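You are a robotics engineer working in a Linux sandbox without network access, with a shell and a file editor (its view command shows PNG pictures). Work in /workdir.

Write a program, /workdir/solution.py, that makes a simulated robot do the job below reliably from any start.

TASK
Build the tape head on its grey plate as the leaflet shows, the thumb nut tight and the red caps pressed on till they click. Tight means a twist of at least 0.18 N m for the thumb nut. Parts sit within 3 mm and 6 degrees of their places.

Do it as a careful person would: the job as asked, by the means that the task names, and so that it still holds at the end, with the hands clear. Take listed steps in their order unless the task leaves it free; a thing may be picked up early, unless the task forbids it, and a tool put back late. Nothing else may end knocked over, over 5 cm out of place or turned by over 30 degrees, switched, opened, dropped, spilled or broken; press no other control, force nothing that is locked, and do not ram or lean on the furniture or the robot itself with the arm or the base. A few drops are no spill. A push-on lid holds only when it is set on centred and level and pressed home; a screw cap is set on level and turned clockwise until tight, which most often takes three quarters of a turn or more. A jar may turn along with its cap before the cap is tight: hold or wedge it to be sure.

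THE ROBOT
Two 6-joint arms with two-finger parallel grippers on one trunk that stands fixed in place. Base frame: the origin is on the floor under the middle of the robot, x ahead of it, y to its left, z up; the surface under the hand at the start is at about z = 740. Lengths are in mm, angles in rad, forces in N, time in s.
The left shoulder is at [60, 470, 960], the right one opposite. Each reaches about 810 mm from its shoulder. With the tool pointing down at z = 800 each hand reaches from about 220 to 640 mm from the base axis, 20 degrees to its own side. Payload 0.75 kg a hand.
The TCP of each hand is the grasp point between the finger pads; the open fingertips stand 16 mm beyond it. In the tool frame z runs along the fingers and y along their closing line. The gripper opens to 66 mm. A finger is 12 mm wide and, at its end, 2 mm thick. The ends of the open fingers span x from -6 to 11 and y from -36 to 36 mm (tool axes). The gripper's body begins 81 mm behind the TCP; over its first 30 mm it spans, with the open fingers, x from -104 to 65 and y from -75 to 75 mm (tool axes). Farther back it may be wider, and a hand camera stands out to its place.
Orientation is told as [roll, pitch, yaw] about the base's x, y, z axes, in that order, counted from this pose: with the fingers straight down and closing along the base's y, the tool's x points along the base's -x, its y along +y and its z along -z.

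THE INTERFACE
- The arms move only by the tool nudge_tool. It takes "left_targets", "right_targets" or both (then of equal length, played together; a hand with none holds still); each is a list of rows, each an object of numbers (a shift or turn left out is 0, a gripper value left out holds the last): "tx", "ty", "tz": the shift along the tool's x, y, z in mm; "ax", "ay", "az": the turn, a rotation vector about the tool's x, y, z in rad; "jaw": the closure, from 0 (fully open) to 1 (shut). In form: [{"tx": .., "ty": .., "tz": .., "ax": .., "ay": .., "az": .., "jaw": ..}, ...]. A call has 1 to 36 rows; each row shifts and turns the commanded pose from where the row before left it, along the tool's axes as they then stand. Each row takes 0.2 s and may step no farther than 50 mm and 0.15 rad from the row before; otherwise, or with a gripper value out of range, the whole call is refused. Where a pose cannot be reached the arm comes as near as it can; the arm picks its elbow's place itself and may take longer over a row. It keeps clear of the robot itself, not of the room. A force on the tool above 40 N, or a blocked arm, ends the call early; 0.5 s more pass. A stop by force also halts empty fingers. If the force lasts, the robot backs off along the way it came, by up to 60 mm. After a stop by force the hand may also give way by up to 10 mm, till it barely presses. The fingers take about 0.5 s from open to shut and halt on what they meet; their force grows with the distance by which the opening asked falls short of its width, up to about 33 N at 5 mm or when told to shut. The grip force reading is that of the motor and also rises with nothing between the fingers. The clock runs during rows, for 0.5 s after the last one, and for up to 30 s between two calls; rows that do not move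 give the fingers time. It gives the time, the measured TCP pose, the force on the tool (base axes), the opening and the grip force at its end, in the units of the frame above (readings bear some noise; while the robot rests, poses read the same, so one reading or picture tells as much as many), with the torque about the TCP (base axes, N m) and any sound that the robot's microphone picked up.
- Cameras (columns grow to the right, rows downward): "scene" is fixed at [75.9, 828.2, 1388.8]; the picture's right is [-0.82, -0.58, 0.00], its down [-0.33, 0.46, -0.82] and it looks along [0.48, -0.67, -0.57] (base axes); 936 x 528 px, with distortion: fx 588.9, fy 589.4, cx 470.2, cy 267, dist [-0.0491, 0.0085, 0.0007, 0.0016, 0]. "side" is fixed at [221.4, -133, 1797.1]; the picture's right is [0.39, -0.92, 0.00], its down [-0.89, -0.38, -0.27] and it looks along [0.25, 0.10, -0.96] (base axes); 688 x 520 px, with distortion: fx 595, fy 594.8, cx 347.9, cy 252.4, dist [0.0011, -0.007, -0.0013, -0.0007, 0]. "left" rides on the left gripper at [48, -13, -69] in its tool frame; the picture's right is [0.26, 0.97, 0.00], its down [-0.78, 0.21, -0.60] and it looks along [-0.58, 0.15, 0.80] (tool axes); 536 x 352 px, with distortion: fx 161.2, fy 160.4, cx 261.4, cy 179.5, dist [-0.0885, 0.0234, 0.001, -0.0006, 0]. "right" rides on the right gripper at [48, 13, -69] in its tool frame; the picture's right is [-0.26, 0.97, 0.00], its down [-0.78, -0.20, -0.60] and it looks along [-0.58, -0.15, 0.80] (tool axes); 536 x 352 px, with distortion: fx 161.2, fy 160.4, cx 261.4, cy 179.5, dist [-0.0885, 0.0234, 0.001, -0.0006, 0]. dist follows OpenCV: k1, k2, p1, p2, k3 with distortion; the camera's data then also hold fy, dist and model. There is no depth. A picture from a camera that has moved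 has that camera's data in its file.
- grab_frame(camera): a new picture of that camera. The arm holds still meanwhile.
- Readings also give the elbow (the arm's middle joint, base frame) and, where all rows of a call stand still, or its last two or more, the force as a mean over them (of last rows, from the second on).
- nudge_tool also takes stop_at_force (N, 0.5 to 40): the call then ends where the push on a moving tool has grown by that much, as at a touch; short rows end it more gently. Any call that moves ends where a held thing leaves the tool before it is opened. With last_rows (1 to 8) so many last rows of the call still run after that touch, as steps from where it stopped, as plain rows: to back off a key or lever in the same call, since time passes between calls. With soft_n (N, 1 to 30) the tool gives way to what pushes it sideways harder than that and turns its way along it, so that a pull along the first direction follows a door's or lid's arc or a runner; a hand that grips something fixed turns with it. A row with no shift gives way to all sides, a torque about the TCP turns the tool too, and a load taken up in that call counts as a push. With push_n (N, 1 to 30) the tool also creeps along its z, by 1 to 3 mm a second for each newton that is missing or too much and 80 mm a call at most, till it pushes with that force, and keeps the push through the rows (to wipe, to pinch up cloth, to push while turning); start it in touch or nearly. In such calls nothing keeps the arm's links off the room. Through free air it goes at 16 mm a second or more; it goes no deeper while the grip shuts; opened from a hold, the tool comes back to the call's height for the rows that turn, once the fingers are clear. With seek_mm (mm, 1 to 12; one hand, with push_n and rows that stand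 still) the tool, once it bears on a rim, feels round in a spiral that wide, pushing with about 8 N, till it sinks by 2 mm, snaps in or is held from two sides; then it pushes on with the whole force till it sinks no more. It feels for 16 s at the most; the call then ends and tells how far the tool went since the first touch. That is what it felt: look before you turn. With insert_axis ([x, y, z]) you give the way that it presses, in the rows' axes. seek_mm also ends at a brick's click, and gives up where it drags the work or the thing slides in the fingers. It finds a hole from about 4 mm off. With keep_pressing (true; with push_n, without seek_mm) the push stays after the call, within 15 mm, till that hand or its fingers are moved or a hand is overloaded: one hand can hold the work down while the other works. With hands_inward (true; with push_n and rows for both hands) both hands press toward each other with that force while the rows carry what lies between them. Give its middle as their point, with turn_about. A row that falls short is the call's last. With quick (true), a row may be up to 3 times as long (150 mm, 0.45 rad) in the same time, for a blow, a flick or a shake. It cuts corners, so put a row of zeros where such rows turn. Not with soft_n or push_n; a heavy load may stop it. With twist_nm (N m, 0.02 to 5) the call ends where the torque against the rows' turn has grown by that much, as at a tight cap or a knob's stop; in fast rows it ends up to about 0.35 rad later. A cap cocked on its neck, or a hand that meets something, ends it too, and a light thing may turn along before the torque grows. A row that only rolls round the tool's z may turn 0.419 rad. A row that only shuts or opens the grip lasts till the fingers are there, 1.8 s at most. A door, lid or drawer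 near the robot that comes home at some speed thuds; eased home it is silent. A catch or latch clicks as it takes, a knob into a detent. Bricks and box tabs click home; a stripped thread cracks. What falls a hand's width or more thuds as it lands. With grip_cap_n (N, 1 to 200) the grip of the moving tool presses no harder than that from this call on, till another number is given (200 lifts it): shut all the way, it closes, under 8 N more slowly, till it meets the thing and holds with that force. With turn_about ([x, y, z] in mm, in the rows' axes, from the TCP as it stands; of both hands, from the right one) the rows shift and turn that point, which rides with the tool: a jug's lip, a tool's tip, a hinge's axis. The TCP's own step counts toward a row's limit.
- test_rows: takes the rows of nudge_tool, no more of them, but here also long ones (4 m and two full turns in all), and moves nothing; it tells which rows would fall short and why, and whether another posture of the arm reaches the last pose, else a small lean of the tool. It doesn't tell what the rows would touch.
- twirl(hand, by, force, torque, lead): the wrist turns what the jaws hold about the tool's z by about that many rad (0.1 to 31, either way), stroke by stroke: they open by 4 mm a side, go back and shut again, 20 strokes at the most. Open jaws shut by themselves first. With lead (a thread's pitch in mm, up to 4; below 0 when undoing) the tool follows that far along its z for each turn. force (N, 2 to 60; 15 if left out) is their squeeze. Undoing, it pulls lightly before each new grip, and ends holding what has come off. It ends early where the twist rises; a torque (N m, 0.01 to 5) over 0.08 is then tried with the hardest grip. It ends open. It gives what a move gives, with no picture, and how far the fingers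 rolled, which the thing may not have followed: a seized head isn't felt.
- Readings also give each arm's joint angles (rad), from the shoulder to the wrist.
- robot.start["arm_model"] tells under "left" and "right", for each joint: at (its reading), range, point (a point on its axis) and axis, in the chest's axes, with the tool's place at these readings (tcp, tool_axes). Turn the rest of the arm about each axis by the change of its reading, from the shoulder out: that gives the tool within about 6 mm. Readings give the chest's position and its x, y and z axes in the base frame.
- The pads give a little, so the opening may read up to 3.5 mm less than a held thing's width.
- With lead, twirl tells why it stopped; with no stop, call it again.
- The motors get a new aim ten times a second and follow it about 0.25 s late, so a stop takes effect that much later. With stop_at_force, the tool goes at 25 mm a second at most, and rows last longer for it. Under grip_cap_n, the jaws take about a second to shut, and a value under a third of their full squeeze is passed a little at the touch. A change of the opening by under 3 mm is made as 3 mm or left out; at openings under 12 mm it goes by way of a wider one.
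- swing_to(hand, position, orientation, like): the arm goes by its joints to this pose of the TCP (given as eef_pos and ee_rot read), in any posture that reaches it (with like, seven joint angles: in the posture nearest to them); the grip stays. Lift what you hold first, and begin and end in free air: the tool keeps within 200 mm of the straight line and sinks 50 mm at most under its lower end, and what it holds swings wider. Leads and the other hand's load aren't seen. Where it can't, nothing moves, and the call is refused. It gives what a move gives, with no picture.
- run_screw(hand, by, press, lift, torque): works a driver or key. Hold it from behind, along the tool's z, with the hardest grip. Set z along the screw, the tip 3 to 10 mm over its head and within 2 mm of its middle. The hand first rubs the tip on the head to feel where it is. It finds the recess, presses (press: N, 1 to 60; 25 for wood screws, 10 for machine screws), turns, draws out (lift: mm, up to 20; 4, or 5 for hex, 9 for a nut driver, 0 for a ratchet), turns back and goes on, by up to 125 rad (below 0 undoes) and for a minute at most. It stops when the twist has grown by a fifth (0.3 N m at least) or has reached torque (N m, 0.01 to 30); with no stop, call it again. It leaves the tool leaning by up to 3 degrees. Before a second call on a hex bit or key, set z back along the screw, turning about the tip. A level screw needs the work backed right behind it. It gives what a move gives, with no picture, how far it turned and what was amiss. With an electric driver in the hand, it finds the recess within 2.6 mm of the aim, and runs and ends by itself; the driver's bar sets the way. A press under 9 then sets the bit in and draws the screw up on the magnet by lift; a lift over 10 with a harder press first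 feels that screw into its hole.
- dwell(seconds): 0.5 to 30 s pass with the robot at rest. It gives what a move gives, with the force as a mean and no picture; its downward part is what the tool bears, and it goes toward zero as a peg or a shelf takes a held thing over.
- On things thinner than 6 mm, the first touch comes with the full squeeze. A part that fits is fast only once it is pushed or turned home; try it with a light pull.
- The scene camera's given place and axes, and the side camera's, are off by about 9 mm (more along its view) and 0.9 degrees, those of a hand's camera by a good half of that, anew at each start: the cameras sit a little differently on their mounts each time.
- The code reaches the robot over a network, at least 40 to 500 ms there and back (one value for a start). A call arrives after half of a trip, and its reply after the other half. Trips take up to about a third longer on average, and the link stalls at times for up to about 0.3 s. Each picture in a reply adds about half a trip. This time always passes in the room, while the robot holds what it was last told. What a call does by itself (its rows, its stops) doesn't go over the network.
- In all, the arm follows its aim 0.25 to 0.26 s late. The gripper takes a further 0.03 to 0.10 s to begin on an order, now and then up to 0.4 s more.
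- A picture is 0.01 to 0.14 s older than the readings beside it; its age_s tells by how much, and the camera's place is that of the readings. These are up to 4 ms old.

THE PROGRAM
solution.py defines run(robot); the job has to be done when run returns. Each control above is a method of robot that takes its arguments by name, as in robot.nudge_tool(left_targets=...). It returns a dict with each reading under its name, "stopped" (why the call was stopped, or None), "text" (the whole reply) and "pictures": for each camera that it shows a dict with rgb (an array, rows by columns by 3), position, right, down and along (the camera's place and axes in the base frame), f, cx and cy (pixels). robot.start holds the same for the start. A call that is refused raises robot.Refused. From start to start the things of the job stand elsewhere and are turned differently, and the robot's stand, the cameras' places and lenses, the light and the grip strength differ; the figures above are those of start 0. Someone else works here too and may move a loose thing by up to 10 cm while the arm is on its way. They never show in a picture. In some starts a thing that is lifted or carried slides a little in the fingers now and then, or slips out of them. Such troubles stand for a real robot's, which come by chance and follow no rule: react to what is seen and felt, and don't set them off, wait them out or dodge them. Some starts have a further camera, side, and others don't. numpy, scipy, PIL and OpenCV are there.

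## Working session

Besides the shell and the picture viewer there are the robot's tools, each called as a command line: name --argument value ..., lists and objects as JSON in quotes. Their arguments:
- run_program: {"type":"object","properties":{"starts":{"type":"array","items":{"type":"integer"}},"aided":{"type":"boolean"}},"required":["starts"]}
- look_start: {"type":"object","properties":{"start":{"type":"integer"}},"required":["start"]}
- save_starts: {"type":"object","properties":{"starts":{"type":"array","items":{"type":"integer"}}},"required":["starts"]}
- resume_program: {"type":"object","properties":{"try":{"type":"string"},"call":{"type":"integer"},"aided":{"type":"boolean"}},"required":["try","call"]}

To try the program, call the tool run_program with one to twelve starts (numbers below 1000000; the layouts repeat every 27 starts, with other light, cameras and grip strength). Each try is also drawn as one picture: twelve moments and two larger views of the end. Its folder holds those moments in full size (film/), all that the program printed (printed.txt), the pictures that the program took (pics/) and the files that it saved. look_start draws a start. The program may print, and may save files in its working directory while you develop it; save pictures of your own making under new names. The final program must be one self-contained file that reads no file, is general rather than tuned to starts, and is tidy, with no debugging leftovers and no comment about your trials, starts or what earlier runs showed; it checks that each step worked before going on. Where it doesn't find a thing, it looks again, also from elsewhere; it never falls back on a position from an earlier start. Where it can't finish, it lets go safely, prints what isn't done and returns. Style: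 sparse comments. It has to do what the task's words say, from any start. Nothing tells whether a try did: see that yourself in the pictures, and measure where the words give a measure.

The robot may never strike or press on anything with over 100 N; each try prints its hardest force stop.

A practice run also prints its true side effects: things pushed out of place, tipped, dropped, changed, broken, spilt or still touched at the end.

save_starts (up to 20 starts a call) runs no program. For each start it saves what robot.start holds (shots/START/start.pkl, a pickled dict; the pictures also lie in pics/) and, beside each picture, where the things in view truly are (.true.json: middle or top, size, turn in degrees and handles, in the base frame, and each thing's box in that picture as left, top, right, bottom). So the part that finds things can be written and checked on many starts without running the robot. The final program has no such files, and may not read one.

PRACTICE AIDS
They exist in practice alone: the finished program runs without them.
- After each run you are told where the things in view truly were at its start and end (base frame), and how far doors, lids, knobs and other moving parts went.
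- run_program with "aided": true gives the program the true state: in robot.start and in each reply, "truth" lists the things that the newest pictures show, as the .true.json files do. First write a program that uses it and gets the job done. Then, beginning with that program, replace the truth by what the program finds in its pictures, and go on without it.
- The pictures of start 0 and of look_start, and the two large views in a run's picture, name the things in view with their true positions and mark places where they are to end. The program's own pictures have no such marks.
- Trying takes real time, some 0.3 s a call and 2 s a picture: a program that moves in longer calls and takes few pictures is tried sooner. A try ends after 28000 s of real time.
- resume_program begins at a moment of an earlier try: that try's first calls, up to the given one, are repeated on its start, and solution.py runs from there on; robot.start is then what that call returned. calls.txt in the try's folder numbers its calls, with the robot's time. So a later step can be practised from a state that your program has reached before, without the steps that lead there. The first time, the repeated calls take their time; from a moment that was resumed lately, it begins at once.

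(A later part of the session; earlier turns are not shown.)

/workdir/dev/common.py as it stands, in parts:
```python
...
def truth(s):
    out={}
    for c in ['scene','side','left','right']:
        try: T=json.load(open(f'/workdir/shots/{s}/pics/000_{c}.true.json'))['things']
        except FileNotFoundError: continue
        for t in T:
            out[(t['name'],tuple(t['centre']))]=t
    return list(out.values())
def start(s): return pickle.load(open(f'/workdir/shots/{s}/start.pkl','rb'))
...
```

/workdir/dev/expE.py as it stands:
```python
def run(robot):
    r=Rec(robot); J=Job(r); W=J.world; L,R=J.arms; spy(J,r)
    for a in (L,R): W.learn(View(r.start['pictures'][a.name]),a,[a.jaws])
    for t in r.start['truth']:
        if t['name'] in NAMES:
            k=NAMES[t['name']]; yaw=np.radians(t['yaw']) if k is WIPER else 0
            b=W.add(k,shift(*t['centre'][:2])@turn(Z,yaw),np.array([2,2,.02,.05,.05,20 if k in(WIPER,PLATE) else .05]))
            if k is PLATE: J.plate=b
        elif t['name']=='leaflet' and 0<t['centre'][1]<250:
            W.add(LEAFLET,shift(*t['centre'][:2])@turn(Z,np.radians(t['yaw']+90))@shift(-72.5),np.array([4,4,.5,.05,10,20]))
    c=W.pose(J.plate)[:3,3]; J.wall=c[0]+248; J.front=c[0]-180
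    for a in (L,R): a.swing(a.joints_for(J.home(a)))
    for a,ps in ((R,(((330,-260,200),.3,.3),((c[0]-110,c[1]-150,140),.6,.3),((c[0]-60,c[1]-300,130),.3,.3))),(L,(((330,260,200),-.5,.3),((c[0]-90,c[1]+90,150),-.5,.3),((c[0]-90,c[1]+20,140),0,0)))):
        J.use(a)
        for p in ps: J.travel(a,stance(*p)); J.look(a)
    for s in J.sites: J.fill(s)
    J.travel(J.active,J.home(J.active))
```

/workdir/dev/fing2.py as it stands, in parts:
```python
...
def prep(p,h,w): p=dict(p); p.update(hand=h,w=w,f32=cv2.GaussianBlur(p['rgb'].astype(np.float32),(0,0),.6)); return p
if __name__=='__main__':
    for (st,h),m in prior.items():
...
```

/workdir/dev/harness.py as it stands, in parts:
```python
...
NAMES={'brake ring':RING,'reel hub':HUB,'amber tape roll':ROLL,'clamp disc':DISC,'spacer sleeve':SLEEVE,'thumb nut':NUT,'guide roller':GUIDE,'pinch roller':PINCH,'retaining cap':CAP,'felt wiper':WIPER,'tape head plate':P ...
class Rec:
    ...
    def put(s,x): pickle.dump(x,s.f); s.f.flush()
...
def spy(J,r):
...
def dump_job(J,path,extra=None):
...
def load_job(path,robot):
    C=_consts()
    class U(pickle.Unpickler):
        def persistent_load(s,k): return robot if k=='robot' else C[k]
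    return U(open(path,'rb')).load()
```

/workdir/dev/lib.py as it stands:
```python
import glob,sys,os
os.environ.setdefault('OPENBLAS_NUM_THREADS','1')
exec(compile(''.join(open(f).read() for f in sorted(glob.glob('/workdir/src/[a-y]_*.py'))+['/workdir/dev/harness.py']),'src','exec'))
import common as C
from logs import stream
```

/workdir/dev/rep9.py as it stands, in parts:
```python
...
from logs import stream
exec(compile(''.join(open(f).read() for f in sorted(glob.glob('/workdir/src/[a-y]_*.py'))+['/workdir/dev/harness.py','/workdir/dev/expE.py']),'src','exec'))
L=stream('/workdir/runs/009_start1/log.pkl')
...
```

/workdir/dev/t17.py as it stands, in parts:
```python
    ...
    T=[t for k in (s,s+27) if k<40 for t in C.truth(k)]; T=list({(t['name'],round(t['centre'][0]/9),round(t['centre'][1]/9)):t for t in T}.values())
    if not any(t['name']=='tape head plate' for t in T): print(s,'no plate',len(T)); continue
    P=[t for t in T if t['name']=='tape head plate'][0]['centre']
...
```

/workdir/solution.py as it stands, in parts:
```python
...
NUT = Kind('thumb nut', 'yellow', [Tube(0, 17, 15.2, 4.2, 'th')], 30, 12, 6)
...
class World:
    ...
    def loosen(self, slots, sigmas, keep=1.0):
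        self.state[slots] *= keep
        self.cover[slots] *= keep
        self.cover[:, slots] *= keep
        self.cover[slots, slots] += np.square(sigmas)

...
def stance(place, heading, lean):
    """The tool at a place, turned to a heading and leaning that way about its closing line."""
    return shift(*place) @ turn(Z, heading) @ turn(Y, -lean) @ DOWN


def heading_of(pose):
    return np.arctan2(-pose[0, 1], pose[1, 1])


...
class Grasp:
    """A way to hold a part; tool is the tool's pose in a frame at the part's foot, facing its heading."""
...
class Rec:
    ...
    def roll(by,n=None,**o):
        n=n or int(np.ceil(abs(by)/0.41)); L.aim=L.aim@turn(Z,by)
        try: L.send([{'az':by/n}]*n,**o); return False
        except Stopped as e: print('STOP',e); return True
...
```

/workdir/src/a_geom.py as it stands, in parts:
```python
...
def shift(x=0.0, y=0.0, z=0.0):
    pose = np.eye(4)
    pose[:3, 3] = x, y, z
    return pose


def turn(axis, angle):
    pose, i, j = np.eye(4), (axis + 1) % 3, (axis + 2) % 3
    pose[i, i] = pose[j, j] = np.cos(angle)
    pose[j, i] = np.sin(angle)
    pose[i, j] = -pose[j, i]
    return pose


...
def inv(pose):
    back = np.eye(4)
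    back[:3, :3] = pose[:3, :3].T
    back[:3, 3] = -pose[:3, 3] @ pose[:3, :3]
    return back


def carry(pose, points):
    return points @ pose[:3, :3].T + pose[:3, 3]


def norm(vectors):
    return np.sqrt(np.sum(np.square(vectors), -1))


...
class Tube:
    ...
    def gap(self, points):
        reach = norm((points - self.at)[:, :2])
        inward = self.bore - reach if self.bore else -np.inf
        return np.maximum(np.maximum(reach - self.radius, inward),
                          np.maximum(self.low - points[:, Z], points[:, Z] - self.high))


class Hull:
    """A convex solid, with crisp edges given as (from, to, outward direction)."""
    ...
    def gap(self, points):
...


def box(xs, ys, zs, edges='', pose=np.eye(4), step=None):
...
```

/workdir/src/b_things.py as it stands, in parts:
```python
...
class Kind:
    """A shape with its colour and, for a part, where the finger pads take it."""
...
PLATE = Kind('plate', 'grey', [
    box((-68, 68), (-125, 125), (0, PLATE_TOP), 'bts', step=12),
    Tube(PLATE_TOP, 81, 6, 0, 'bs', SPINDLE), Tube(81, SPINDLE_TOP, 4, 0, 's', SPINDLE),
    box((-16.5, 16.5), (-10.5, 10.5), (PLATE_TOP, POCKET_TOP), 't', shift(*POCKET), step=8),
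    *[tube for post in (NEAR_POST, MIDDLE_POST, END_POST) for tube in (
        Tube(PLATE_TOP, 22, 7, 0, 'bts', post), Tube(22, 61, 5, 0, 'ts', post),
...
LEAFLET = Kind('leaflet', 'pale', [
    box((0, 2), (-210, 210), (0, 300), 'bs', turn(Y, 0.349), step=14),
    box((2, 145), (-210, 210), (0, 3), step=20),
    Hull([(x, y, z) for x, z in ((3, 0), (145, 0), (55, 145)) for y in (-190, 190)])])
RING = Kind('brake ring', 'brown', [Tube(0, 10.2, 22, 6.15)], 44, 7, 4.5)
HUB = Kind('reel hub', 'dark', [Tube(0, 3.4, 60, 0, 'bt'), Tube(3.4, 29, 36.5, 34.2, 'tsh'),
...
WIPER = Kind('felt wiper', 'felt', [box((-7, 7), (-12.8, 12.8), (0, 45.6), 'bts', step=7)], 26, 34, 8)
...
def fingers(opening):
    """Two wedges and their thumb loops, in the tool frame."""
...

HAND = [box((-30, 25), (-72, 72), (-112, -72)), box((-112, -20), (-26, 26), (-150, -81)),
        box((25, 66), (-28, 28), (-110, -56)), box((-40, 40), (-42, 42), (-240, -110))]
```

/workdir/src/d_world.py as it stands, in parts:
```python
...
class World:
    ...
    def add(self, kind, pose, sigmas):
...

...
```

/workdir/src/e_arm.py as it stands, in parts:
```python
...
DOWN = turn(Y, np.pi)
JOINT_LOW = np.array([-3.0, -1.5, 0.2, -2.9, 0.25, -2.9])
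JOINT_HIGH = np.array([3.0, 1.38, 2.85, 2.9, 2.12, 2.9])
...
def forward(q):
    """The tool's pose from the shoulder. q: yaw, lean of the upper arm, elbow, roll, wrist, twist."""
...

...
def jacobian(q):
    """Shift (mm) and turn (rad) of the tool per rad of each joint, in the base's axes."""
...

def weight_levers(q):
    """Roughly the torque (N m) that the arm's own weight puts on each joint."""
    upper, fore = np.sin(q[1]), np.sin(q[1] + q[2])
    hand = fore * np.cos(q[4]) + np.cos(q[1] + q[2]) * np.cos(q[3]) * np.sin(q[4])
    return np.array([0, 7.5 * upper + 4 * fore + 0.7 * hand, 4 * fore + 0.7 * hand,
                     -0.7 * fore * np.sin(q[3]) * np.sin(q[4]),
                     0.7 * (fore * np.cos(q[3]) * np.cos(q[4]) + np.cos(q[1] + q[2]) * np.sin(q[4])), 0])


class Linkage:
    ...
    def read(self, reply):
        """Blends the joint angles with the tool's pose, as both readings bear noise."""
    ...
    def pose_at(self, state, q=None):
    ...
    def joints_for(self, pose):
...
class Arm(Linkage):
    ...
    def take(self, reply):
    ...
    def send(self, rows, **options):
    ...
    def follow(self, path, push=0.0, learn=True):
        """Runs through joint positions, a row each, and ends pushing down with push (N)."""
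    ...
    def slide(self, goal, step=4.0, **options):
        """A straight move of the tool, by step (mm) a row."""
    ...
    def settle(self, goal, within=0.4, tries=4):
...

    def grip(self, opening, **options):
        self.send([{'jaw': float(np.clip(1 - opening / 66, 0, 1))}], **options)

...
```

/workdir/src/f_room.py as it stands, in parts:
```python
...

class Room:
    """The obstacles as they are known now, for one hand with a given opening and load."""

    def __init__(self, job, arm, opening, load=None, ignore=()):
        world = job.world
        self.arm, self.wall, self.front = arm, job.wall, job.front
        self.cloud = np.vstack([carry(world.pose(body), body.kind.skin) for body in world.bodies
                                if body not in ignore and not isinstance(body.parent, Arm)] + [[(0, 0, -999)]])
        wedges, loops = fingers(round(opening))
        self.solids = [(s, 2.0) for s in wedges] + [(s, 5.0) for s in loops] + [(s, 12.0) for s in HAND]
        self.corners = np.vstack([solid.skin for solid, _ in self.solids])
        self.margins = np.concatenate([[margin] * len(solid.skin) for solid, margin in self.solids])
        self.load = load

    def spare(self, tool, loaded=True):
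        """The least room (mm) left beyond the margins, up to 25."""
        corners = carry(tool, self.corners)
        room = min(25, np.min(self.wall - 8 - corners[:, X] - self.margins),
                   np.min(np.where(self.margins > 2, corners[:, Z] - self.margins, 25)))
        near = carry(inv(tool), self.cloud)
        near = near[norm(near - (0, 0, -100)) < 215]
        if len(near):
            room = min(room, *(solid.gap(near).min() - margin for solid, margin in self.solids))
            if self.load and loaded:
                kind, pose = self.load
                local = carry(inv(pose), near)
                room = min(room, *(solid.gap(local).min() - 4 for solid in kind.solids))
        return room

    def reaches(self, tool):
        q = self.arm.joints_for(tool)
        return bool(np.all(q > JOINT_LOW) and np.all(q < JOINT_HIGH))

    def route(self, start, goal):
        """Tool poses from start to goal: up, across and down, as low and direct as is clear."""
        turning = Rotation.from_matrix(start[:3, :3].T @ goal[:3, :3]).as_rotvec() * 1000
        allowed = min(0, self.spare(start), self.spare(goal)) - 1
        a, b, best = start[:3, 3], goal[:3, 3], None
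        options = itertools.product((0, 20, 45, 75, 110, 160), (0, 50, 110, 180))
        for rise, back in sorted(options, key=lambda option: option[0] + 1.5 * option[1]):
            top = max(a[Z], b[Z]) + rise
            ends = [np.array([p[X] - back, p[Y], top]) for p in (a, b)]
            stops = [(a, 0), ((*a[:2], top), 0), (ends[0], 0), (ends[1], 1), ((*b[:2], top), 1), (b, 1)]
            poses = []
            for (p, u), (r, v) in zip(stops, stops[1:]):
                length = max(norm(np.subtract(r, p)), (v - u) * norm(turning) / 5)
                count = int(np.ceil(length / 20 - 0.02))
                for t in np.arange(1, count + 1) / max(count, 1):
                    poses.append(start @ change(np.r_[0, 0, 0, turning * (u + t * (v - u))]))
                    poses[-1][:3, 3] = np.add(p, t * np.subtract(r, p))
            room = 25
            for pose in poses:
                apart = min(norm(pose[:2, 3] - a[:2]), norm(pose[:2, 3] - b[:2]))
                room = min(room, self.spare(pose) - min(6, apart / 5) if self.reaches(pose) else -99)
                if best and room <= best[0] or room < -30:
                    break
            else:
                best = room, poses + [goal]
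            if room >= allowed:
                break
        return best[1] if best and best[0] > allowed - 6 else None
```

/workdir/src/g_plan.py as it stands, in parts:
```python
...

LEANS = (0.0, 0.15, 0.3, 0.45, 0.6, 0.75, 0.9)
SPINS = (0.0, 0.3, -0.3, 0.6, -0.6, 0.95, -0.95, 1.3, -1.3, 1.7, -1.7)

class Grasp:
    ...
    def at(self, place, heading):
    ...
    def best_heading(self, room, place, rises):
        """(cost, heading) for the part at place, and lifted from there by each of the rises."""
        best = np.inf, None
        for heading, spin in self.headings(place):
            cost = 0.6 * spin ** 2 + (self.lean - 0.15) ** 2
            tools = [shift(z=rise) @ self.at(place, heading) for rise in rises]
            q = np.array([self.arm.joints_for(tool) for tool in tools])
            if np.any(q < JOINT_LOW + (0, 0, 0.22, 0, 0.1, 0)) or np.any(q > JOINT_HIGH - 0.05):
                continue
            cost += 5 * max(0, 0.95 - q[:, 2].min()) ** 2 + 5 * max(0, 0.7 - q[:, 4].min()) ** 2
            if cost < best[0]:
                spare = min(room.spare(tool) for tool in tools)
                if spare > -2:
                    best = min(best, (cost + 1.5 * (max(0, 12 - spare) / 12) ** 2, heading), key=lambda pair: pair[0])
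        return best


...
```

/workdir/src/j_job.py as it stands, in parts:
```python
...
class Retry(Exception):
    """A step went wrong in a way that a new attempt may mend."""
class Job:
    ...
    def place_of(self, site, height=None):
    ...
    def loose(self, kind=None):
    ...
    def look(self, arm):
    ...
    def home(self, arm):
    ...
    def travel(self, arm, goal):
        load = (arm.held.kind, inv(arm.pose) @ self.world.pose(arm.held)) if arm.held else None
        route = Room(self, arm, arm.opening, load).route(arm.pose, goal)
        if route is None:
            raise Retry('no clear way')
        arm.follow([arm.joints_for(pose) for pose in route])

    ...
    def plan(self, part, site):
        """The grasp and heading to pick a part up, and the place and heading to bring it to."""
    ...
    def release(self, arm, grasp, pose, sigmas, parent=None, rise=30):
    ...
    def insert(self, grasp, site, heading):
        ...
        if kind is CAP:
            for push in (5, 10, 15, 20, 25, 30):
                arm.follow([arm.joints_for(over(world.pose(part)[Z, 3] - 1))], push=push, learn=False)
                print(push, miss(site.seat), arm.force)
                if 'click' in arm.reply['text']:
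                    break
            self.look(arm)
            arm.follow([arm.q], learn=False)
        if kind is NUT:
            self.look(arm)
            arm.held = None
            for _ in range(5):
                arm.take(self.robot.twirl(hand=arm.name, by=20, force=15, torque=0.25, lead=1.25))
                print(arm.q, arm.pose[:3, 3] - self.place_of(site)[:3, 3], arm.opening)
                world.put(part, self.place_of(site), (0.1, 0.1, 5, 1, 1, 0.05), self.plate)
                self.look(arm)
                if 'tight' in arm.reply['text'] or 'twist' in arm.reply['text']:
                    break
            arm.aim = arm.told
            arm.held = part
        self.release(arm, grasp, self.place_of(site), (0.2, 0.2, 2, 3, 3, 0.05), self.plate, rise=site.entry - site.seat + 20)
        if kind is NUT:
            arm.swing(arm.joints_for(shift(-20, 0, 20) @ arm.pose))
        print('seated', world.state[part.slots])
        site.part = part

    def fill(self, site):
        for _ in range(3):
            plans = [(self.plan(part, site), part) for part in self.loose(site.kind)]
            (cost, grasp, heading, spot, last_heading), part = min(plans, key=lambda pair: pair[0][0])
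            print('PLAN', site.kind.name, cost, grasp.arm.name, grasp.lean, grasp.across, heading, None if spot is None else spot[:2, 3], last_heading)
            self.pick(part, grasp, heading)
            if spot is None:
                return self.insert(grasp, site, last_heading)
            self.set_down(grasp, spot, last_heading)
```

View /workdir/v/a.png

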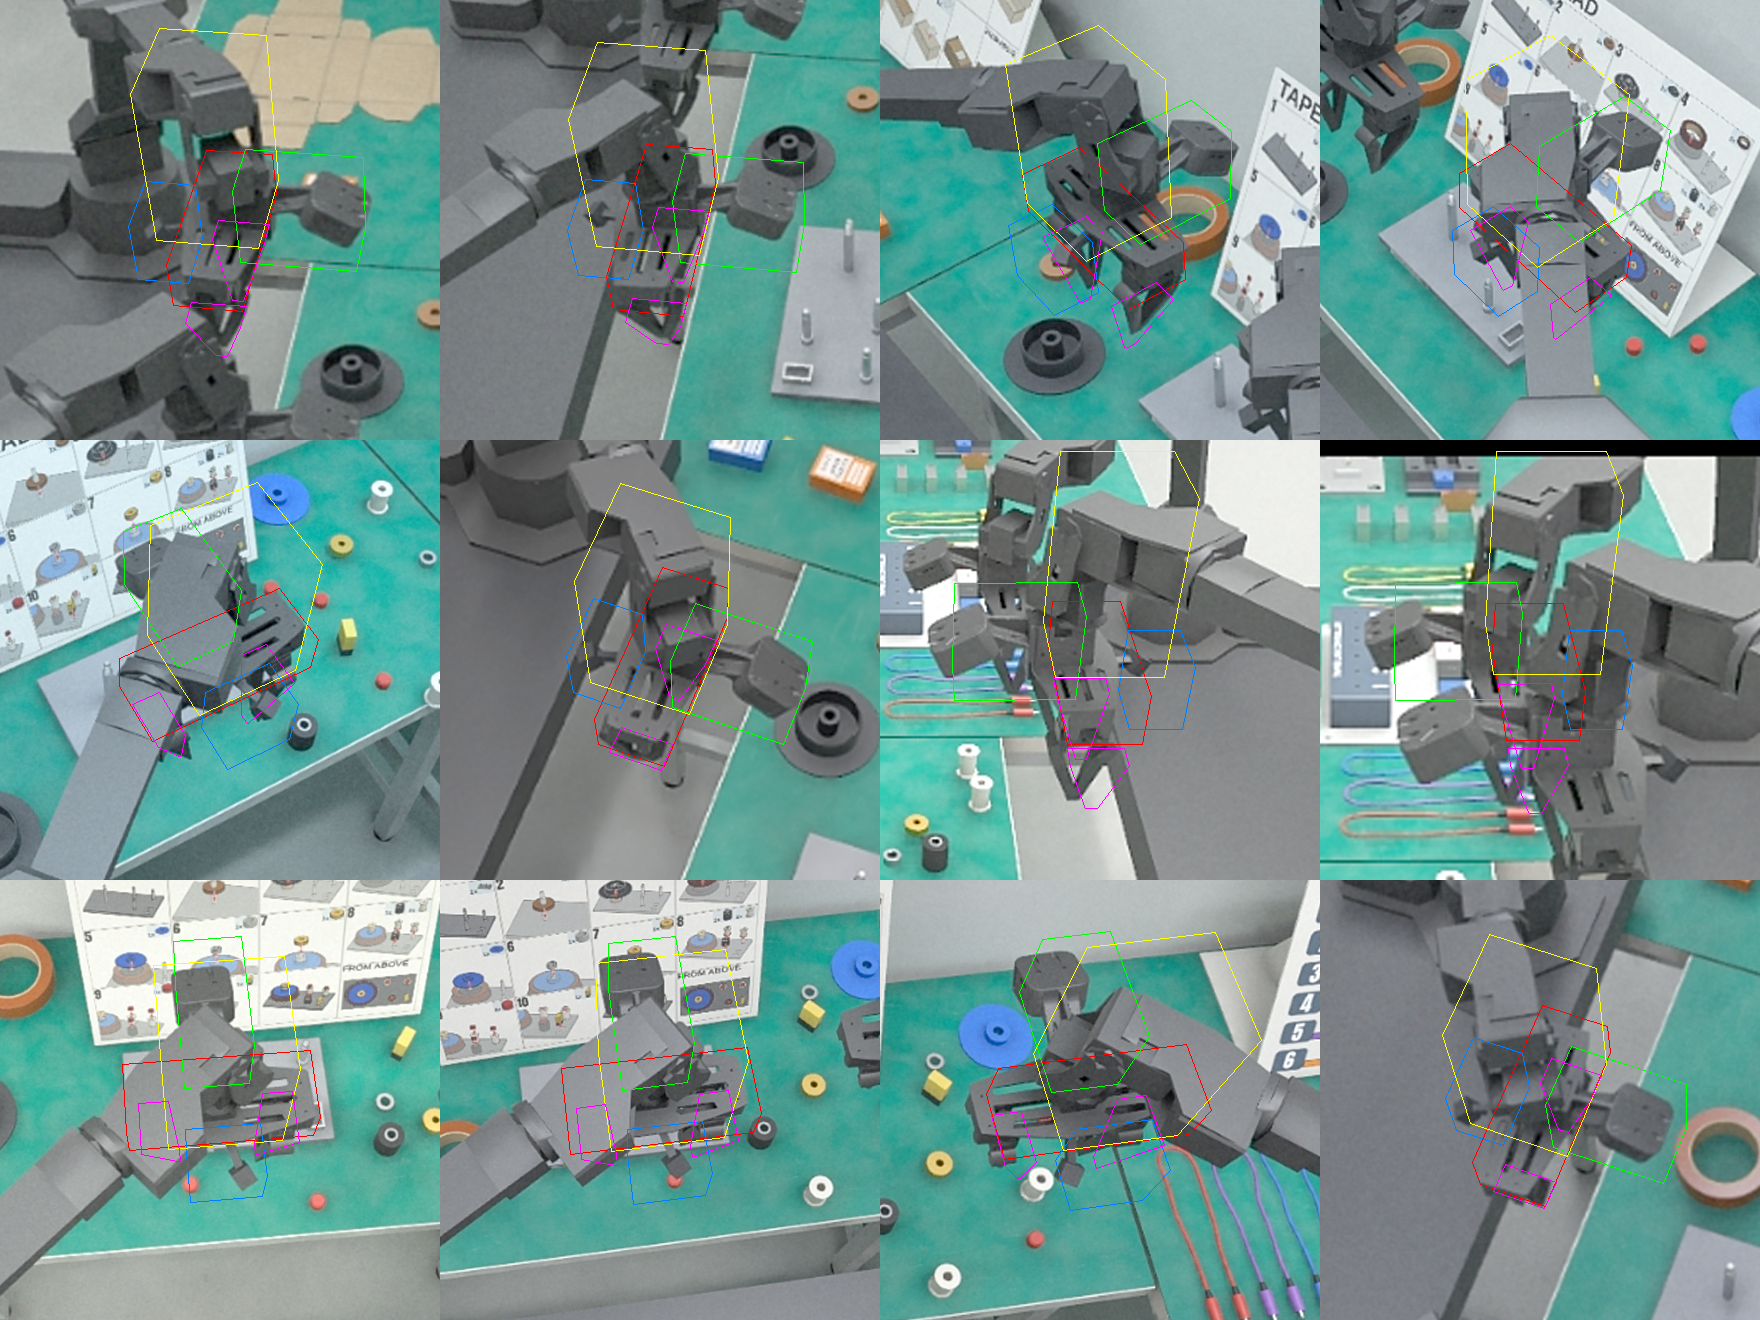

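```bash
cd /workdir; python3 - <<'E'
s=open('src/b_things.py').read()
a=s.index('HAND = [')
s=s[:a]+'''HAND = [box((-28, 24), (-72, 72), (-112, -74)), box((22, 65), (-26, 26), (-95, -58)), box((-40, 40), (-42, 42), (-240, -110)),
        Hull([(x, y, z) for x, z in ((-25, -100), (-104, -94), (-118, -122), (-80, -143), (-25, -130)) for y in (-23, 23)])]
'''
s=s.replace("RING = Kind(","WALL = Kind('wall', 'grey', [box((0, 40), (-900, 900), (0, 900), 'b')])\nRING = Kind(")
open('src/b_things.py','w').write(s)

s=open('src/f_room.py').read()
a=s.index('class Room')
s=s[:a]+'''class Room:
    """The obstacles as they are known now, for one hand with a given opening and load."""

    def __init__(self, world, arm, opening, load=None, ignore=()):
        self.arm, self.load = arm, load
        bodies = [body for body in world.bodies if body not in ignore and not isinstance(body.parent, Arm)]
        self.cloud = np.vstack([carry(world.pose(body), body.kind.skin) for body in bodies] + [[(0, 0, -999)]])
        self.walls = [(inv(world.pose(body)), solid, 4 * (body.kind is WALL))
                      for body in bodies if body.kind in (WALL, LEAFLET) for solid in body.kind.solids]
        wedges, loops = fingers(round(opening))
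        self.solids = [(s, 2.0) for s in wedges] + [(s, 5.0) for s in loops] + [(s, 9.0) for s in HAND]
        self.corners = np.vstack([solid.skin for solid, _ in self.solids])
        self.margins = np.concatenate([[margin] * len(solid.skin) for solid, margin in self.solids])

    def spare(self, tool):
        """The least room (mm) left beyond the margins, up to 25."""
        corners = carry(tool, self.corners)
        rooms = [np.where(self.margins > 2, corners[:, Z] - self.margins, 25)]
        rooms += [solid.gap(carry(back, corners)) - self.margins - extra for back, solid, extra in self.walls]
        near = carry(inv(tool), self.cloud)
        near = near[norm(near - (0, 0, -100)) < 215]
        rooms += [solid.gap(near) - margin for solid, margin in self.solids]
        if self.load:
            kind, pose = self.load
            rooms += [solid.gap(carry(inv(pose), near)) - 4 for solid in kind.solids]
            rooms += [solid.gap(carry(back @ tool @ pose, kind.skin)) - 4 for back, solid, _ in self.walls]
            rooms.append(carry(tool @ pose, kind.skin)[:, Z] - 4)
        return min(25, np.concatenate(rooms).min())

    def route(self, start, goal):
        """Joint positions from start to goal: up, across and down, as low and direct as is clear."""
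        def tool(q):
            return self.arm.pose_at(self.arm.world.state, q)

        a, b, best = tool(start)[:3, 3], tool(goal)[:3, 3], None
        allowed = min(0, self.spare(tool(start)), self.spare(tool(goal))) - 1
        options = itertools.product((0, 20, 45, 75, 110, 160), (0, 45, 100, 170, 250))
        for rise, back in sorted(options, key=lambda option: option[0] + 1.5 * option[1]):
            top = max(a[Z], b[Z]) + rise
            stops = [start, displaced(start, (-back, 0, top - a[Z])), displaced(goal, (-back, 0, top - b[Z])), goal]
            if any(np.any(q < JOINT_LOW) or np.any(q > JOINT_HIGH) for q in stops[1:3]):
                continue
            path, room = [], 25
            for p, r in zip(stops, stops[1:]):
                count = int(np.ceil(np.abs((r - p) * (550, 550, 450, 200, 260, 180)).max() / 20))
                path += [p + (r - p) * (k + 1) / count for k in range(count)]
            for pose in map(tool, path):
                apart = min(norm(pose[:2, 3] - a[:2]), norm(pose[:2, 3] - b[:2]))
                room = min(room, self.spare(pose) - min(8, apart / 5))
                if best and room <= best[0] or room < -30:
                    break
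            else:
                best = room, path + [goal]
            if room >= allowed:
                break
        return best[1] if best and best[0] > allowed - 6 else None
'''
open('src/f_room.py','w').write(s)

s=open('src/e_arm.py').read()
s=s.replace('''def weight_levers(q):''','''def displaced(q, offset):
    """Joints that shift the tool by about offset while the wrist stays as it is."""
    goal, q = forward(q)[:3, 3] + offset, q.copy()
    for _ in range(5):
        rates = jacobian(q)[:3, :3]
        q[:3] += np.linalg.solve(rates.T @ rates + 1500 * np.eye(3), rates.T @ (goal - forward(q)[:3, 3]))
    return q


def weight_levers(q):''').replace("-2.9, 0.25, -2.9]","-2.9, 0.15, -2.9]")
open('src/e_arm.py','w').write(s)

s=open('src/g_plan.py').read()
s=s.replace("SPINS = (0.0, 0.3, -0.3, 0.6, -0.6, 0.95, -0.95, 1.3, -1.3, 1.7, -1.7)","SPINS = (0.0, *[side * spin for spin in (0.15, 0.3, 0.45, 0.6, 0.8, 1.0, 1.2, 1.45, 1.7, 2.0) for side in (1, -1)])")
s=s.replace("LEANS = (0.0, 0.15, 0.3, 0.45, 0.6, 0.75, 0.9)","LEANS = (0.0, 0.15, 0.3, 0.45, 0.6, 0.7, 0.8, 0.9)")
s=s.replace('''            tools = [shift(z=rise)''','''            if cost > best[0]:
                continue
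            tools = [shift(z=rise)''').replace("(0, 0, 0.22, 0, 0.1, 0)","(0, 0, 0.22, 0, 0.07, 0)")
open('src/g_plan.py','w').write(s)

s=open('src/j_job.py').read()
s=s.replace("Room(self, ","Room(self.world, ").replace(".route(arm.pose, goal)",".route(arm.q, arm.joints_for(goal))").replace("arm.follow([arm.joints_for(pose) for pose in route])","arm.follow(route)")
open('src/j_job.py','w').write(s)
E
cd dev; cat > sweep.py <<'E'
from lib import *
class Still:
    def __init__(s,start): s.start=start
def layout(s):
    T=[t for k in (s,s+27) if k<40 for t in C.truth(k)]; out=[]
    for t in T:
        if not any(u['name']==t['name'] and norm(np.subtract(u['centre'],t['centre']))<9 for u in out): out.append(t)
    return out
def build(s,far=None):
    T=layout(s); J=Job(Still(C.start(s))); W=J.world
    for t in T:
        if t['name'] in NAMES:
            k=NAMES[t['name']]; yaw=np.radians(t['yaw']) if k is WIPER else 0
            b=W.add(k,shift(*t['centre'][:2])@turn(Z,yaw),np.full(6,.1))
            if k is PLATE: J.plate=b
    if not J.plate: return None
    c=W.pose(J.plate)[:3,3]; L=[t for t in T if t['name']=='leaflet' and 0<t['centre'][1]<250]
    t=L[0] if L else dict(centre=c+(160,0,0),yaw=-90)
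    W.add(LEAFLET,shift(*t['centre'][:2])@turn(Z,np.radians(t['yaw']+90))@shift(-72.5),np.full(6,.1))
    W.add(WALL,shift(c[0]+248),np.full(6,.1)); J.front=c[0]-180
    return J
def go(J,a,goal,load=None,opening=66):
    q=a.joints_for(goal); r=Room(J.world,a,opening,load,ignore=[b for b in J.world.bodies if getattr(b,'gone',0)]).route(a.q,q); a.q=q
    return '-' if r is None else str(len(r))
def sweep(s):
    J=build(s)
    if not J: print(s,'no plate'); return
    W=J.world; out=[]; act=None
    for a in J.arms: a.q=a.joints_for(J.home(a))
    for site in J.sites:
        for _ in range(3):
            plans=[(J.plan(p,site),p) for p in J.loose(site.kind)]
            if not plans: out.append(f'{site.kind.name} missing'); break
            pl,part=min(plans,key=lambda x:x[0][0])
            if not np.isfinite(pl[0]): out.append(f'!!{site.kind.name} NOPLAN {W.pose(part)[:2,3]}'); W.put(part,J.place_of(site),np.full(6,.1),J.plate); site.part=part; break
            cost,g,h,spot,h2=pl; a=g.arm; t=''
            if act not in(None,a): t+=go(J,act,J.home(act))+','
            act=a
            t+=go(J,a,shift(z=45)@g.at(W.pose(part),h),None,g.opening)
            a.q=a.joints_for(shift(z=20)@g.at(W.pose(part),h)); part.gone=1
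            load=(part.kind,inv(g.tool))
            dest=J.place_of(site,site.entry) if spot is None else spot
            t+=','+go(J,a,shift(z=20)@g.at(dest,h2),load,g.width); part.gone=0
            if cost>3.2 or '-' in t: out.append(f'{"!!" if "-" in t else ""}{site.kind.name.split()[-1]}:{cost:.1f}{a.name[0]}{g.lean}{"R" if spot is not None else ""}[{t}]')
            if spot is None: W.put(part,J.place_of(site),np.full(6,.1),J.plate); site.part=part; break
            W.put(part,spot,np.full(6,.1)); a.q=a.joints_for(shift(z=45)@g.at(dest,h2))
    print(s,W.pose(J.plate)[:2,3],' '.join(out),flush=True)
if __name__=='__main__':
    for s in eval(sys.argv[1]): sweep(s)
E
(python3 sweep.py 'range(0,27,2)' > /tmp/s0 2>&1 & python3 sweep.py 'range(1,27,2)' > /tmp/s1 2>&1; wait); sort -n /tmp/s0 /tmp/s1
```

```text
0 [535.  78.] nut:3.6r0.45R[31,29,26] roller:3.3r0.15R[13,12]
1 [435.  78.] 
2 [535.  78.] disc:4.0r0.7R[34,42,43] roller:3.3r0.3R[35,36,24]
3 [485. 128.] 
4 [435.  78.] 
5 [435.  78.] ring:3.6l0.7[33,49] sleeve:3.3r0.7[35,34]
6 [435.  78.] 
7 [435.  78.] 
8 [435.  78.] 
9 [435.  78.] 
10 [435.  78.] ring:4.0l0.45[30,44]
11 no plate
12 [435.  78.] 
13 [485.  78.] 
14 [435.  78.] 
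15 [435.  78.] 
16 [435.  78.] 
17 [435.  78.] 
18 [485.  78.] 
19 [435.  78.] nut:3.3r0.7R[35,33]
20 no plate
21 [435.  78.] 
22 [485.  78.] 
23 [435.  78.] 
24 [485. 178.] 
25 [435.  78.] 
26 [485. 128.] 
```

```bash
cd /workdir; python3 - <<'E'
s=open('src/e_arm.py').read()
s=s.replace('''    def grip(self, opening''','''    def roll(self, by, step=0.4, **options):
        """Turns the last joint alone, clockwise as the tool looks."""
        count = 1 + int(abs(by) / step)
        self.aim = self.aim @ turn(Z, by)
        self.send([{'az': by / count}] * count, **options)

    def twist(self):
        """The torque against a clockwise roll, with the joint's friction in it."""
        return -np.dot(self.reply[self.name + '_moment'], self.told[:3, Z])

    def grip(self, opening''')
open('src/e_arm.py','w').write(s)

s=open('src/j_job.py').read()
a=s.index("        if kind is NUT:\n            self.look(arm)"); b=s.index("    def fill(")
s=s[:a]+'''        if kind is NUT:
            self.screw_down(arm, site)
        self.release(arm, grasp, self.place_of(site), (0.2, 0.2, 2, 3, 3, 0.05), self.plate, rise=site.entry - site.seat + 20)
        print('seated', world.state[part.slots])  #D
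        site.part = part

    def screw_down(self, arm, site):
        """Runs the nut down in strokes, then turns it slowly till the twist reads high enough."""
        world, nut, idle = self.world, arm.held, []
        arm.follow([arm.q], push=4, learn=False)
        arm.held = None
        world.put(nut, self.place_of(site, world.pose(nut)[Z, 3]), (0.1, 0.1, 1, 1, 1, 0.05), self.plate)
        arm.roll(2.3 - arm.q[5], 0.2)
        for _ in range(16):
            idle.append(arm.twist())
            self.regrip(arm, nut, -2.3)
            try:
                arm.roll(4.6, 0.2, twist_nm=0.18)
                print('stroke', arm.twist(), arm.pose[:3, 3] - world.pose(nut)[:3, 3], arm.opening, arm.force)  #D
                continue
            except Stopped:
                self.regrip(arm, nut, min(arm.q[5], 1.0))
            twists = []
            for _ in range(14):
                arm.roll(0.06)
                twists.append(arm.twist() - np.median(idle))
                print('check', twists[-1], np.median(idle), arm.opening)  #D
                if len(twists) >= 3 and (min(twists[-3:]) > 0.23 or max(twists[-3:]) < 0.07):
                    break
            if np.median(twists[-3:]) > 0.2:
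                arm.held = nut
                return
        raise Retry('the nut does not get tight')

    def regrip(self, arm, nut, twist):
        arm.grip(NUT.width + 16)
        arm.roll(twist - arm.q[5])
        self.world.loosen(nut.slots, (0, 0, 1, 0, 0, 0))
        self.look(arm)
        goal = stance(self.world.pose(nut)[:3, 3] + (0, 0, 15), heading_of(arm.pose), 0)
        arm.slide(goal)
        arm.settle(goal, 0.6)
        print('regrip', arm.pose[:3, 3] - goal[:3, 3], self.world.pose(nut)[Z, 3])  #D
        arm.grip(0)

'''+s[b:]
import re
s=re.sub(r"^(\s*print\(.*\))$",r"\1  #D",s,flags=re.M)
open('src/j_job.py','w').write(s)

s=open('dev/harness.py').read()
s=s.replace("s.n=0;","s.n=globals().get('N0',0);")
s+='''
def checkpoints(J,r):
    fill=Job.fill
    def f(s,site):
        dump_job(J,f'job{r.n}.pkl'); print('CHECKPOINT',r.n,site.kind.name,'t',J.arms[0].reply['time_s'],J.arms[1].reply['time_s'])
        return fill(s,site)
    Job.fill=f
'''
open('dev/harness.py','w').write(s)
s=open('dev/expE.py').read()
s=s.replace("J.wall=c[0]+248;","W.add(WALL,shift(c[0]+248),np.array([4,1,.5,.05,.05,10])); checkpoints(J,r);")
open('dev/expE.py','w').write(s)
E
cat > dev/build.sh <<'E'
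#!/bin/sh
cd /workdir
if [ -n "$1" ]; then cat src/[a-y]_*.py dev/harness.py dev/$1.py > solution.py; else cat src/[a-z]_*.py | grep -v '#D$' > solution.py; fi
python3 -m py_compile solution.py
E
cat > dev/expN3.py <<'E'
N0=246
def run(robot):
    r=Rec(robot); J,_=load_job('/workdir/runs/009_start1/job246.pkl',r); W=J.world; L,R=J.arms; spy(J,r)
    L.take(r.start); c=W.pose(J.plate)[:3,3]
    W.add(WALL,shift(c[0]+248),np.array([4,1,.5,.05,.05,10])); checkpoints(J,r)
    site=J.sites[5]; L.held=part=[b for b in W.bodies if b.kind is NUT][0]
    J.screw_down(L,site)
    J.release(L,Grasp(L,NUT,0,1),J.place_of(site),(0.2, 0.2, 2, 3, 3, 0.05), J.plate, rise=32); site.part=part
    for s in J.sites[6:]: J.fill(s)
    J.travel(J.active,J.home(J.active))
E
dev/build.sh expN3
```

```text
(no output)
```

resume_program --try "009_start1" --call 246 --aided true

```text
start 1: the program crashed; ended at 923 s after 236 calls; force stops 1, the hardest at 42 N; side effects: th roller1 is still touched; th cap1 is still touched; picture: runs/013_start1/film.png
truly, at the start (base frame, mm): brake ring middle [421.0, 449.0, 745.0], turned -81.0 degrees; reel hub middle [337.0, 329.0, 757.0], turned 18.0 degrees; amber tape roll middle [585.0, 400.0, 755.0], turned 135.0 degrees; clamp disc middle [545.0, -284.0, 748.0], turned -162.0 degrees; spacer sleeve middle [414.0, -250.0, 746.0], turned -86.0 degrees; guide roller middle [300.0, -172.0, 759.0], turned 141.0 degrees; pinch roller middle [641.0, -206.0, 759.0], turned -102.0 degrees; guide roller middle [381.0, -296.0, 759.0], turned 91.0 degrees; felt wiper middle [405.0, -134.0, 763.0], turned 61.0 degrees; thumb nut middle [634.0, -291.0, 748.0], turned 90.0 degrees; retaining cap middle [398.0, -197.0,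 747.0], turned -82.0 degrees; retaining cap middle [496.0, -116.0, 747.0], turned -145.0 degrees; retaining cap middle [554.0, -161.0, 747.0], turned -21.0 degrees; tape head plate middle [435.0, 78.0, 789.0], turned -90.0 degrees; leaflet middle [611.0, 78.0, 883.0], turned -90.0 degrees; red plug middle [219.0, -434.0, 746.0], turned -90.0 degrees
truly, at the end (base frame, mm): reel hub middle [435.0, 138.0, 781.0], turned 3.0 degrees; amber tape roll middle [435.0, 139.0, 783.0], turned 66.0 degrees; clamp disc middle [435.0, 138.0, 806.0], turned -176.0 degrees; spacer sleeve middle [435.0, 138.0, 820.0], turned -31.0 degrees; guide roller middle [477.0, 51.0, 783.0], turned 106.0 degrees; pinch roller middle [399.0, 26.0, 783.0], turned -122.0 degrees; guide roller middle [471.0, -20.0, 783.0], turned 65.0 degrees; felt wiper middle [405.0, -134.0, 763.0], turned 61.0 degrees; thumb nut middle [435.0, 138.0, 834.0], turned 122.0 degrees; retaining cap middle [398.0, -197.0, 747.0], turned -82.0 degrees; retaining cap middle [399.0, 26.0, 810.0], turned -142.0 degrees; retaining cap middle [554.0, -161.0, 747.0], turned -21.0 degrees; tape head plate middle [435.0, 78.0, 789.0], turned -90.0 degrees; leaflet middle [611.0, 78.0, 883.0], turned -90.0 degrees; orange carton middle [260.0, 665.0, 751.0], turned -94.0 degrees; blue carton middle [130.0, 665.0, 751.0], turned -87.0 degrees
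/0.00 roller:80/0.88 roller:55/0.44 cap:25/0.62 plate:142/0.66 leaflet:34/0.66
     held [ 1.82 -0.1   0.48  0.17 -3.03 -0.02] w 17.1 [397.48  26.47 834.56] [([398.0, -197.0, 747.0], 0), ([397.0, 26.0, 835.0], 0), ([554.0, -161.0, 747.0], 0)]
468 look right [-0.19 -0.15  0.07  0.23 -0.26 -0.04] hub:22/0.33 roll:17/0.77 disc:2/0.83 roller:75/0.81 roller:58/0.49 cap:26/0.59 plate:140/0.67 leaflet:30/0.86
     held [ 1.79 -0.1   0.53  0.13 -3.71 -0.02] w 17.1 [399.76  25.66 820.09] [([398.0, -197.0, 747.0], 0), ([399.0, 25.0, 821.0], 0), ([554.0, -161.0, 747.0], 0)]
aligned [ 0.34 -0.04 -0.06 -0.88 -0.52]
69.0 [ 0.44  0.08  0.26 -2.34 -2.53] [2.1 2.3 3.7]
66.0 [ 0.37  0.35  0.98 -2.05 -2.3 ] [-4.4 -6.1  3. ]
61 [ 0.57  0.56  2.49 -4.99 -6.83] [-5.3 -7.7  5.9]
59.5 [ 0.67  0.74  4.01 -4.05 -5.52] [-5.3 -7.8  5.7]
5 [ 0.7   0.76  2.41 -2.53 -3.12] [-4.2 -6.3  7.1]
   <478 nudge_tool> heard: snap
10 [ 0.7   0.58  1.62 -1.81 -2.24] [1.9 2.1 8.1]
15 [ 0.86  0.76  1.4  -3.1  -4.04] [ 6.4  7.8 15.7]
20 [ 0.2   0.11 -0.97  0.85 -0.26] [ 5.1  7.8 21.3]
25 [ 0.57 -0.03 -1.23 -3.63  1.06] [ 4.7  7.2 30.5]
   <482 nudge_tool> stops so far: 1, the hardest at 42 N | stopped in row 2 (right hand): the force on the tool passed its limit at 42 N (the readings are from after the stop); the commanded pose is now the measured one
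Traceback (most recent call last):
  File "solution.py", line 1105, in run
    for s in J.sites[6:]: J.fill(s)
                          ~~~~~~^^^
  File "solution.py", line 1095, in f
    return fill(s,site)
  File "solution.py", line 1036, in fill
    return self.insert(grasp, site, last_heading)
           ~~~~~~~~~~~^^^^^^^^^^^^^^^^^^^^^^^^^^^
  File "solution.py", line 978, in insert
    arm.follow([arm.joints_for(over(world.pose(part)[Z, 3] - 1))], push=push, learn=False)
    ~~~~~~~~~~^^^^^^^^^^^^^^^^^^^^^^^^^^^^^^^^^^^^^^^^^^^^^^^^^^^^^^^^^^^^^^^^^^^^^^^^^^^^
  File "solution.py", line 641, in follow
    self.send(rows[first:first + 36])
    ~~~~~~~~~^^^^^^^^^^^^^^^^^^^^^^^^
  File "solution.py", line 622, in send
    raise Stopped(self.reply['stopped'])
<run_path>.Stopped: stopped in row 2 (right hand): the force on the tool passed its limit at 42 N (the readings are from after the stop); the commanded pose is now the measured one
```

```bash
cd /workdir; grep -v ' look ' runs/013_start1/printed.txt | cut -c1-210 | head -230
```

```text
regrip [-0.7   0.24  1.26] 93.09424855509498
stroke 0.0821691325593846 [-0.33  0.18 16.46] 28.3 [ 5.6 -6.1 -3.9]
regrip [-0.1   0.29  0.83] 92.31800821409699
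stroke 0.03888248496323068 [-0.45 -0.1  15.39] 29.0 [ 6.4 -6.3 -0.4]
regrip [ 0.38 -0.12 -0.79] 91.36664865596173
stroke -0.039807589629880506 [ 0.01  0.33 13.49] 29.0 [-2.8  3.2  0.3]
regrip [-0.    0.37 -0.26] 90.53406026296356
stroke 0.005530712251396709 [ 0.09  0.11 14.39] 28.3 [ 4.6 -4.1 -3. ]
regrip [ 0.27 -0.19  0.16] 89.54022080219389
stroke -0.01789452865356834 [ 0.11  0.11 14.28] 28.3 [-4.3  4.5  2.7]
regrip [-0.29  0.42  0.12] 89.0234850015062
stroke 0.04137108349399473 [-0.79 -0.15 14.82] 29.0 [ 8.9 -8.3  0. ]
regrip [ 0.04 -0.25 -0.32] 87.94944330116563
stroke 0.05219940998636055 [ 0.16  0.03 14.19] 29.0 [-0.2  0.7 -1.5]
regrip [ 0.23 -0.45  0.49] 86.74667276465695
   <305 nudge_tool> stopped in row 19 (left hand): the torque grew by the amount asked; the commanded pose is now the measured one
regrip [-1.03  0.43  0.23] 85.8726271371818
check 0.23466492630205243 0.040126784228612704 29.0
check 0.18805423317179493 0.040126784228612704 29.0
check 0.008303663842543552 0.040126784228612704 28.7
check 0.06263732430095453 0.040126784228612704 28.3
check 0.22666942047396194 0.040126784228612704 28.3
check 0.23371737381193647 0.040126784228612704 28.3
check 0.2342304120690225 0.040126784228612704 28.3
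check 0.004220735947279633 0.040126784228612704 28.3
check 0.31229165967815964 0.040126784228612704 27.6
check 0.04383176885958532 0.040126784228612704 27.3
check 0.11011382754501822 0.040126784228612704 26.6
check 0.18892980953287242 0.040126784228612704 26.2
check 0.1543024142352621 0.040126784228612704 25.9
check 0.37681246021666415 0.040126784228612704 25.9
regrip [-0.   -0.34 -0.05] 86.21763527347827
   <337 nudge_tool> stopped in row 2 (left hand): the torque grew by the amount asked; the commanded pose is now the measured one
regrip [-1.47  0.39 -1.25] 86.35835235424804
check 0.13711463325231574 0.04137108349399473 28.3
check 0.35278424540595255 0.04137108349399473 28.3
check 0.3807388295142046 0.04137108349399473 28.3
check 0.37284325111125366 0.04137108349399473 28.7
CHECKPOINT 353 pinch roller t 671.3 435.1
PLAN pinch roller 2.2302130896647423 right 0.8 False 0.7262201385739078 None 0.37107480112050806
     held [-0.54 -0.08 -0.02  0.31  1.82  0.01] w 30.8 [ 639.93 -206.23  772.47] [([639.0, -207.0, 773.0], 1)]
     held [-0.49 -0.11 -0.06  1.17  1.31  0.  ] w 30.8 [396.49  22.04 845.02] [([397.0, 22.0, 845.0], 1)]
     held [-0.51 -0.1  -0.1   1.59 -0.78  0.  ] w 30.8 [397.03  24.76 828.89] [([397.0, 25.0, 829.0], 0)]
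aligned [-1.55  0.14 -1.4   3.36  0.97]
69.0 [0.11 0.41 1.01 1.98 0.96] [ -3.6 -10.1   2.3]
66.0 [ 0.33  1.11  2.03  2.52 -8.06] [-1.4 -0.9  5.6]
62.0 [-0.13  0.42  0.53 -2.31 -1.12] [-1.  -2.8  2.9]
57.0 [-0.21  0.41  1.07 -1.27  0.15] [-3.  -3.1  5.4]
51.0 [ 0.03  0.52  3.27 -4.42 -2.28] [-3.1 -3.2  7. ]
seated [-0.03 -0.07  2.2   0.23 -0.42 -0.  ]
CHECKPOINT 385 guide roller t 679.5 738.1
PLAN guide roller 1.7635435180038481 right 0.45 False 1.6901061703330575 None 1.0449607938218513
     held [ 1.45 -0.1   0.32  0.32  0.35 -0.03] w 24.1 [ 302.09 -169.49  783.62] [([302.0, -170.0, 784.0], 1), ([381.0, -296.0, 759.0], 0)]
     held [ 1.48 -0.11  0.28  0.4  -0.51 -0.03] w 24.1 [473.46  50.93 845.68] [([473.0, 50.0, 846.0], 1), ([381.0, -296.0, 759.0], 0)]
     held [ 1.48 -0.11  0.27  0.58 -0.72 -0.02] w 24.1 [477.71  49.68 833.05] [([477.0, 49.0, 833.0], 0), ([381.0, -296.0, 759.0], 0)]
aligned [-0.16  0.62  0.54  3.05 -3.72]
69.0 [ 0.72  0.25  1.46 -2.91 -2.8 ] [-2.  -2.9  3.2]
66.0 [ 0.52 -0.06  0.88 -0.68 -0.42] [-3.3 -3.   2.4]
62.0 [ 1.39  0.38  2.34 -3.72 -1.29] [-1.7 -1.9  3.2]
57.0 [ 1.55  1.    4.73 -7.11 -3.59] [1.5 3.1 6.1]
seated [ 0.    0.12  2.22 -0.78 -0.26 -0.  ]
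CHECKPOINT 418 guide roller t 679.5 802.5
PLAN guide roller 0.7852222864051883 right 0.3 False 1.297027365570326 None 0.8305853655355514
     held [ 0.76 -0.17 -0.31  0.36 -5.09 -0.03] w 23.8 [ 385.19 -295.61  782.81] [([477.0, 51.0, 783.0], 0), ([384.0, -296.0, 783.0], 1)]
     held [ 0.85 -0.19 -0.36  0.07 -6.42 -0.04] w 23.8 [469.06 -18.62 845.98] [([477.0, 51.0, 783.0], 0), ([469.0, -19.0, 846.0], 1)]
     held [ 0.92 -0.2  -0.38 -0.17 -7.56 -0.04] w 23.8 [471.11 -18.98 833.73] [([477.0, 51.0, 783.0], 0), ([470.0, -19.0, 834.0], 0)]
aligned [-0.18 -0.38 -0.08  1.93  1.54]
69.0 [-0.21 -0.27  0.49  1.37  3.37] [2.5 1.  3.2]
66.0 [-0.43 -0.4   0.61  3.37  3.19] [1.5 0.5 4.1]
62.0 [-0.1  -0.15  0.13  3.14  2.9 ] [-0.2  0.2  3.7]
57.0 [-0.01  0.01 -0.04  3.09  2.91] [1.2 1.2 2.4]
51.0 [ 0.08 -0.08  0.37  2.53  2.51] [2.4 1.2 3.4]
43.0 [-0.   -0.06  0.76  2.52  2.56] [1.8 2.3 3.5]
30.0 [ 0.27 -0.17  0.82  2.46  2.42] [1.2 2.  3.9]
22 [ 0.48 -0.14  1.99  1.23  1.68] [1.1 1.4 5.7]
20.5 [0.68 0.1  3.46 0.24 0.63] [-1.4 -1.2  7.4]
seated [ 0.16 -0.11  2.47  0.95  0.39  0.  ]
CHECKPOINT 450 red cap t 679.5 867.3
PLAN red cap 1.4203878071673932 right 0.3 False 0.9806346370629264 None 0.9711428912833949
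     held [ 1.9  -0.07  0.37  0.14 -2.16 -0.03] w 17.1 [ 498.35 -115.98  768.1 ] [([398.0, -197.0, 747.0], 0), ([497.0, -117.0, 770.0], 0), ([554.0, -161.0, 747.0], 0)]
     held [ 1.82 -0.1   0.48  0.17 -3.03 -0.02] w 17.1 [397.48  26.47 834.56] [([398.0, -197.0, 747.0], 0), ([397.0, 26.0, 835.0], 0), ([554.0, -161.0, 747.0], 0)]
     held [ 1.79 -0.1   0.53  0.13 -3.71 -0.02] w 17.1 [399.76  25.66 820.09] [([398.0, -197.0, 747.0], 0), ([399.0, 25.0, 821.0], 0), ([554.0, -161.0, 747.0], 0)]
aligned [ 0.34 -0.04 -0.06 -0.88 -0.52]
69.0 [ 0.44  0.08  0.26 -2.34 -2.53] [2.1 2.3 3.7]
66.0 [ 0.37  0.35  0.98 -2.05 -2.3 ] [-4.4 -6.1  3. ]
61 [ 0.57  0.56  2.49 -4.99 -6.83] [-5.3 -7.7  5.9]
59.5 [ 0.67  0.74  4.01 -4.05 -5.52] [-5.3 -7.8  5.7]
5 [ 0.7   0.76  2.41 -2.53 -3.12] [-4.2 -6.3  7.1]
   <478 nudge_tool> heard: snap
10 [ 0.7   0.58  1.62 -1.81 -2.24] [1.9 2.1 8.1]
15 [ 0.86  0.76  1.4  -3.1  -4.04] [ 6.4  7.8 15.7]
20 [ 0.2   0.11 -0.97  0.85 -0.26] [ 5.1  7.8 21.3]
25 [ 0.57 -0.03 -1.23 -3.63  1.06] [ 4.7  7.2 30.5]
   <482 nudge_tool> stops so far: 1, the hardest at 42 N | stopped in row 2 (right hand): the force on the tool passed its limit at 42 N (the readings are from after the stop); the commanded pose is now the mea
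Traceback (most recent call last):
  File "solution.py", line 1105, in run
    for s in J.sites[6:]: J.fill(s)
                          ~~~~~~^^^
  File "solution.py", line 1095, in f
    return fill(s,site)
  File "solution.py", line 1036, in fill
    return self.insert(grasp, site, last_heading)
           ~~~~~~~~~~~^^^^^^^^^^^^^^^^^^^^^^^^^^^
  File "solution.py", line 978, in insert
    arm.follow([arm.joints_for(over(world.pose(part)[Z, 3] - 1))], push=push, learn=False)
    ~~~~~~~~~~^^^^^^^^^^^^^^^^^^^^^^^^^^^^^^^^^^^^^^^^^^^^^^^^^^^^^^^^^^^^^^^^^^^^^^^^^^^^
  File "solution.py", line 641, in follow
    self.send(rows[first:first + 36])
    ~~~~~~~~~^^^^^^^^^^^^^^^^^^^^^^^^
  File "solution.py", line 622, in send
    raise Stopped(self.reply['stopped'])
<run_path>.Stopped: stopped in row 2 (right hand): the force on the tool passed its limit at 42 N (the readings are from after the stop); the commanded pose is now the measured one
```

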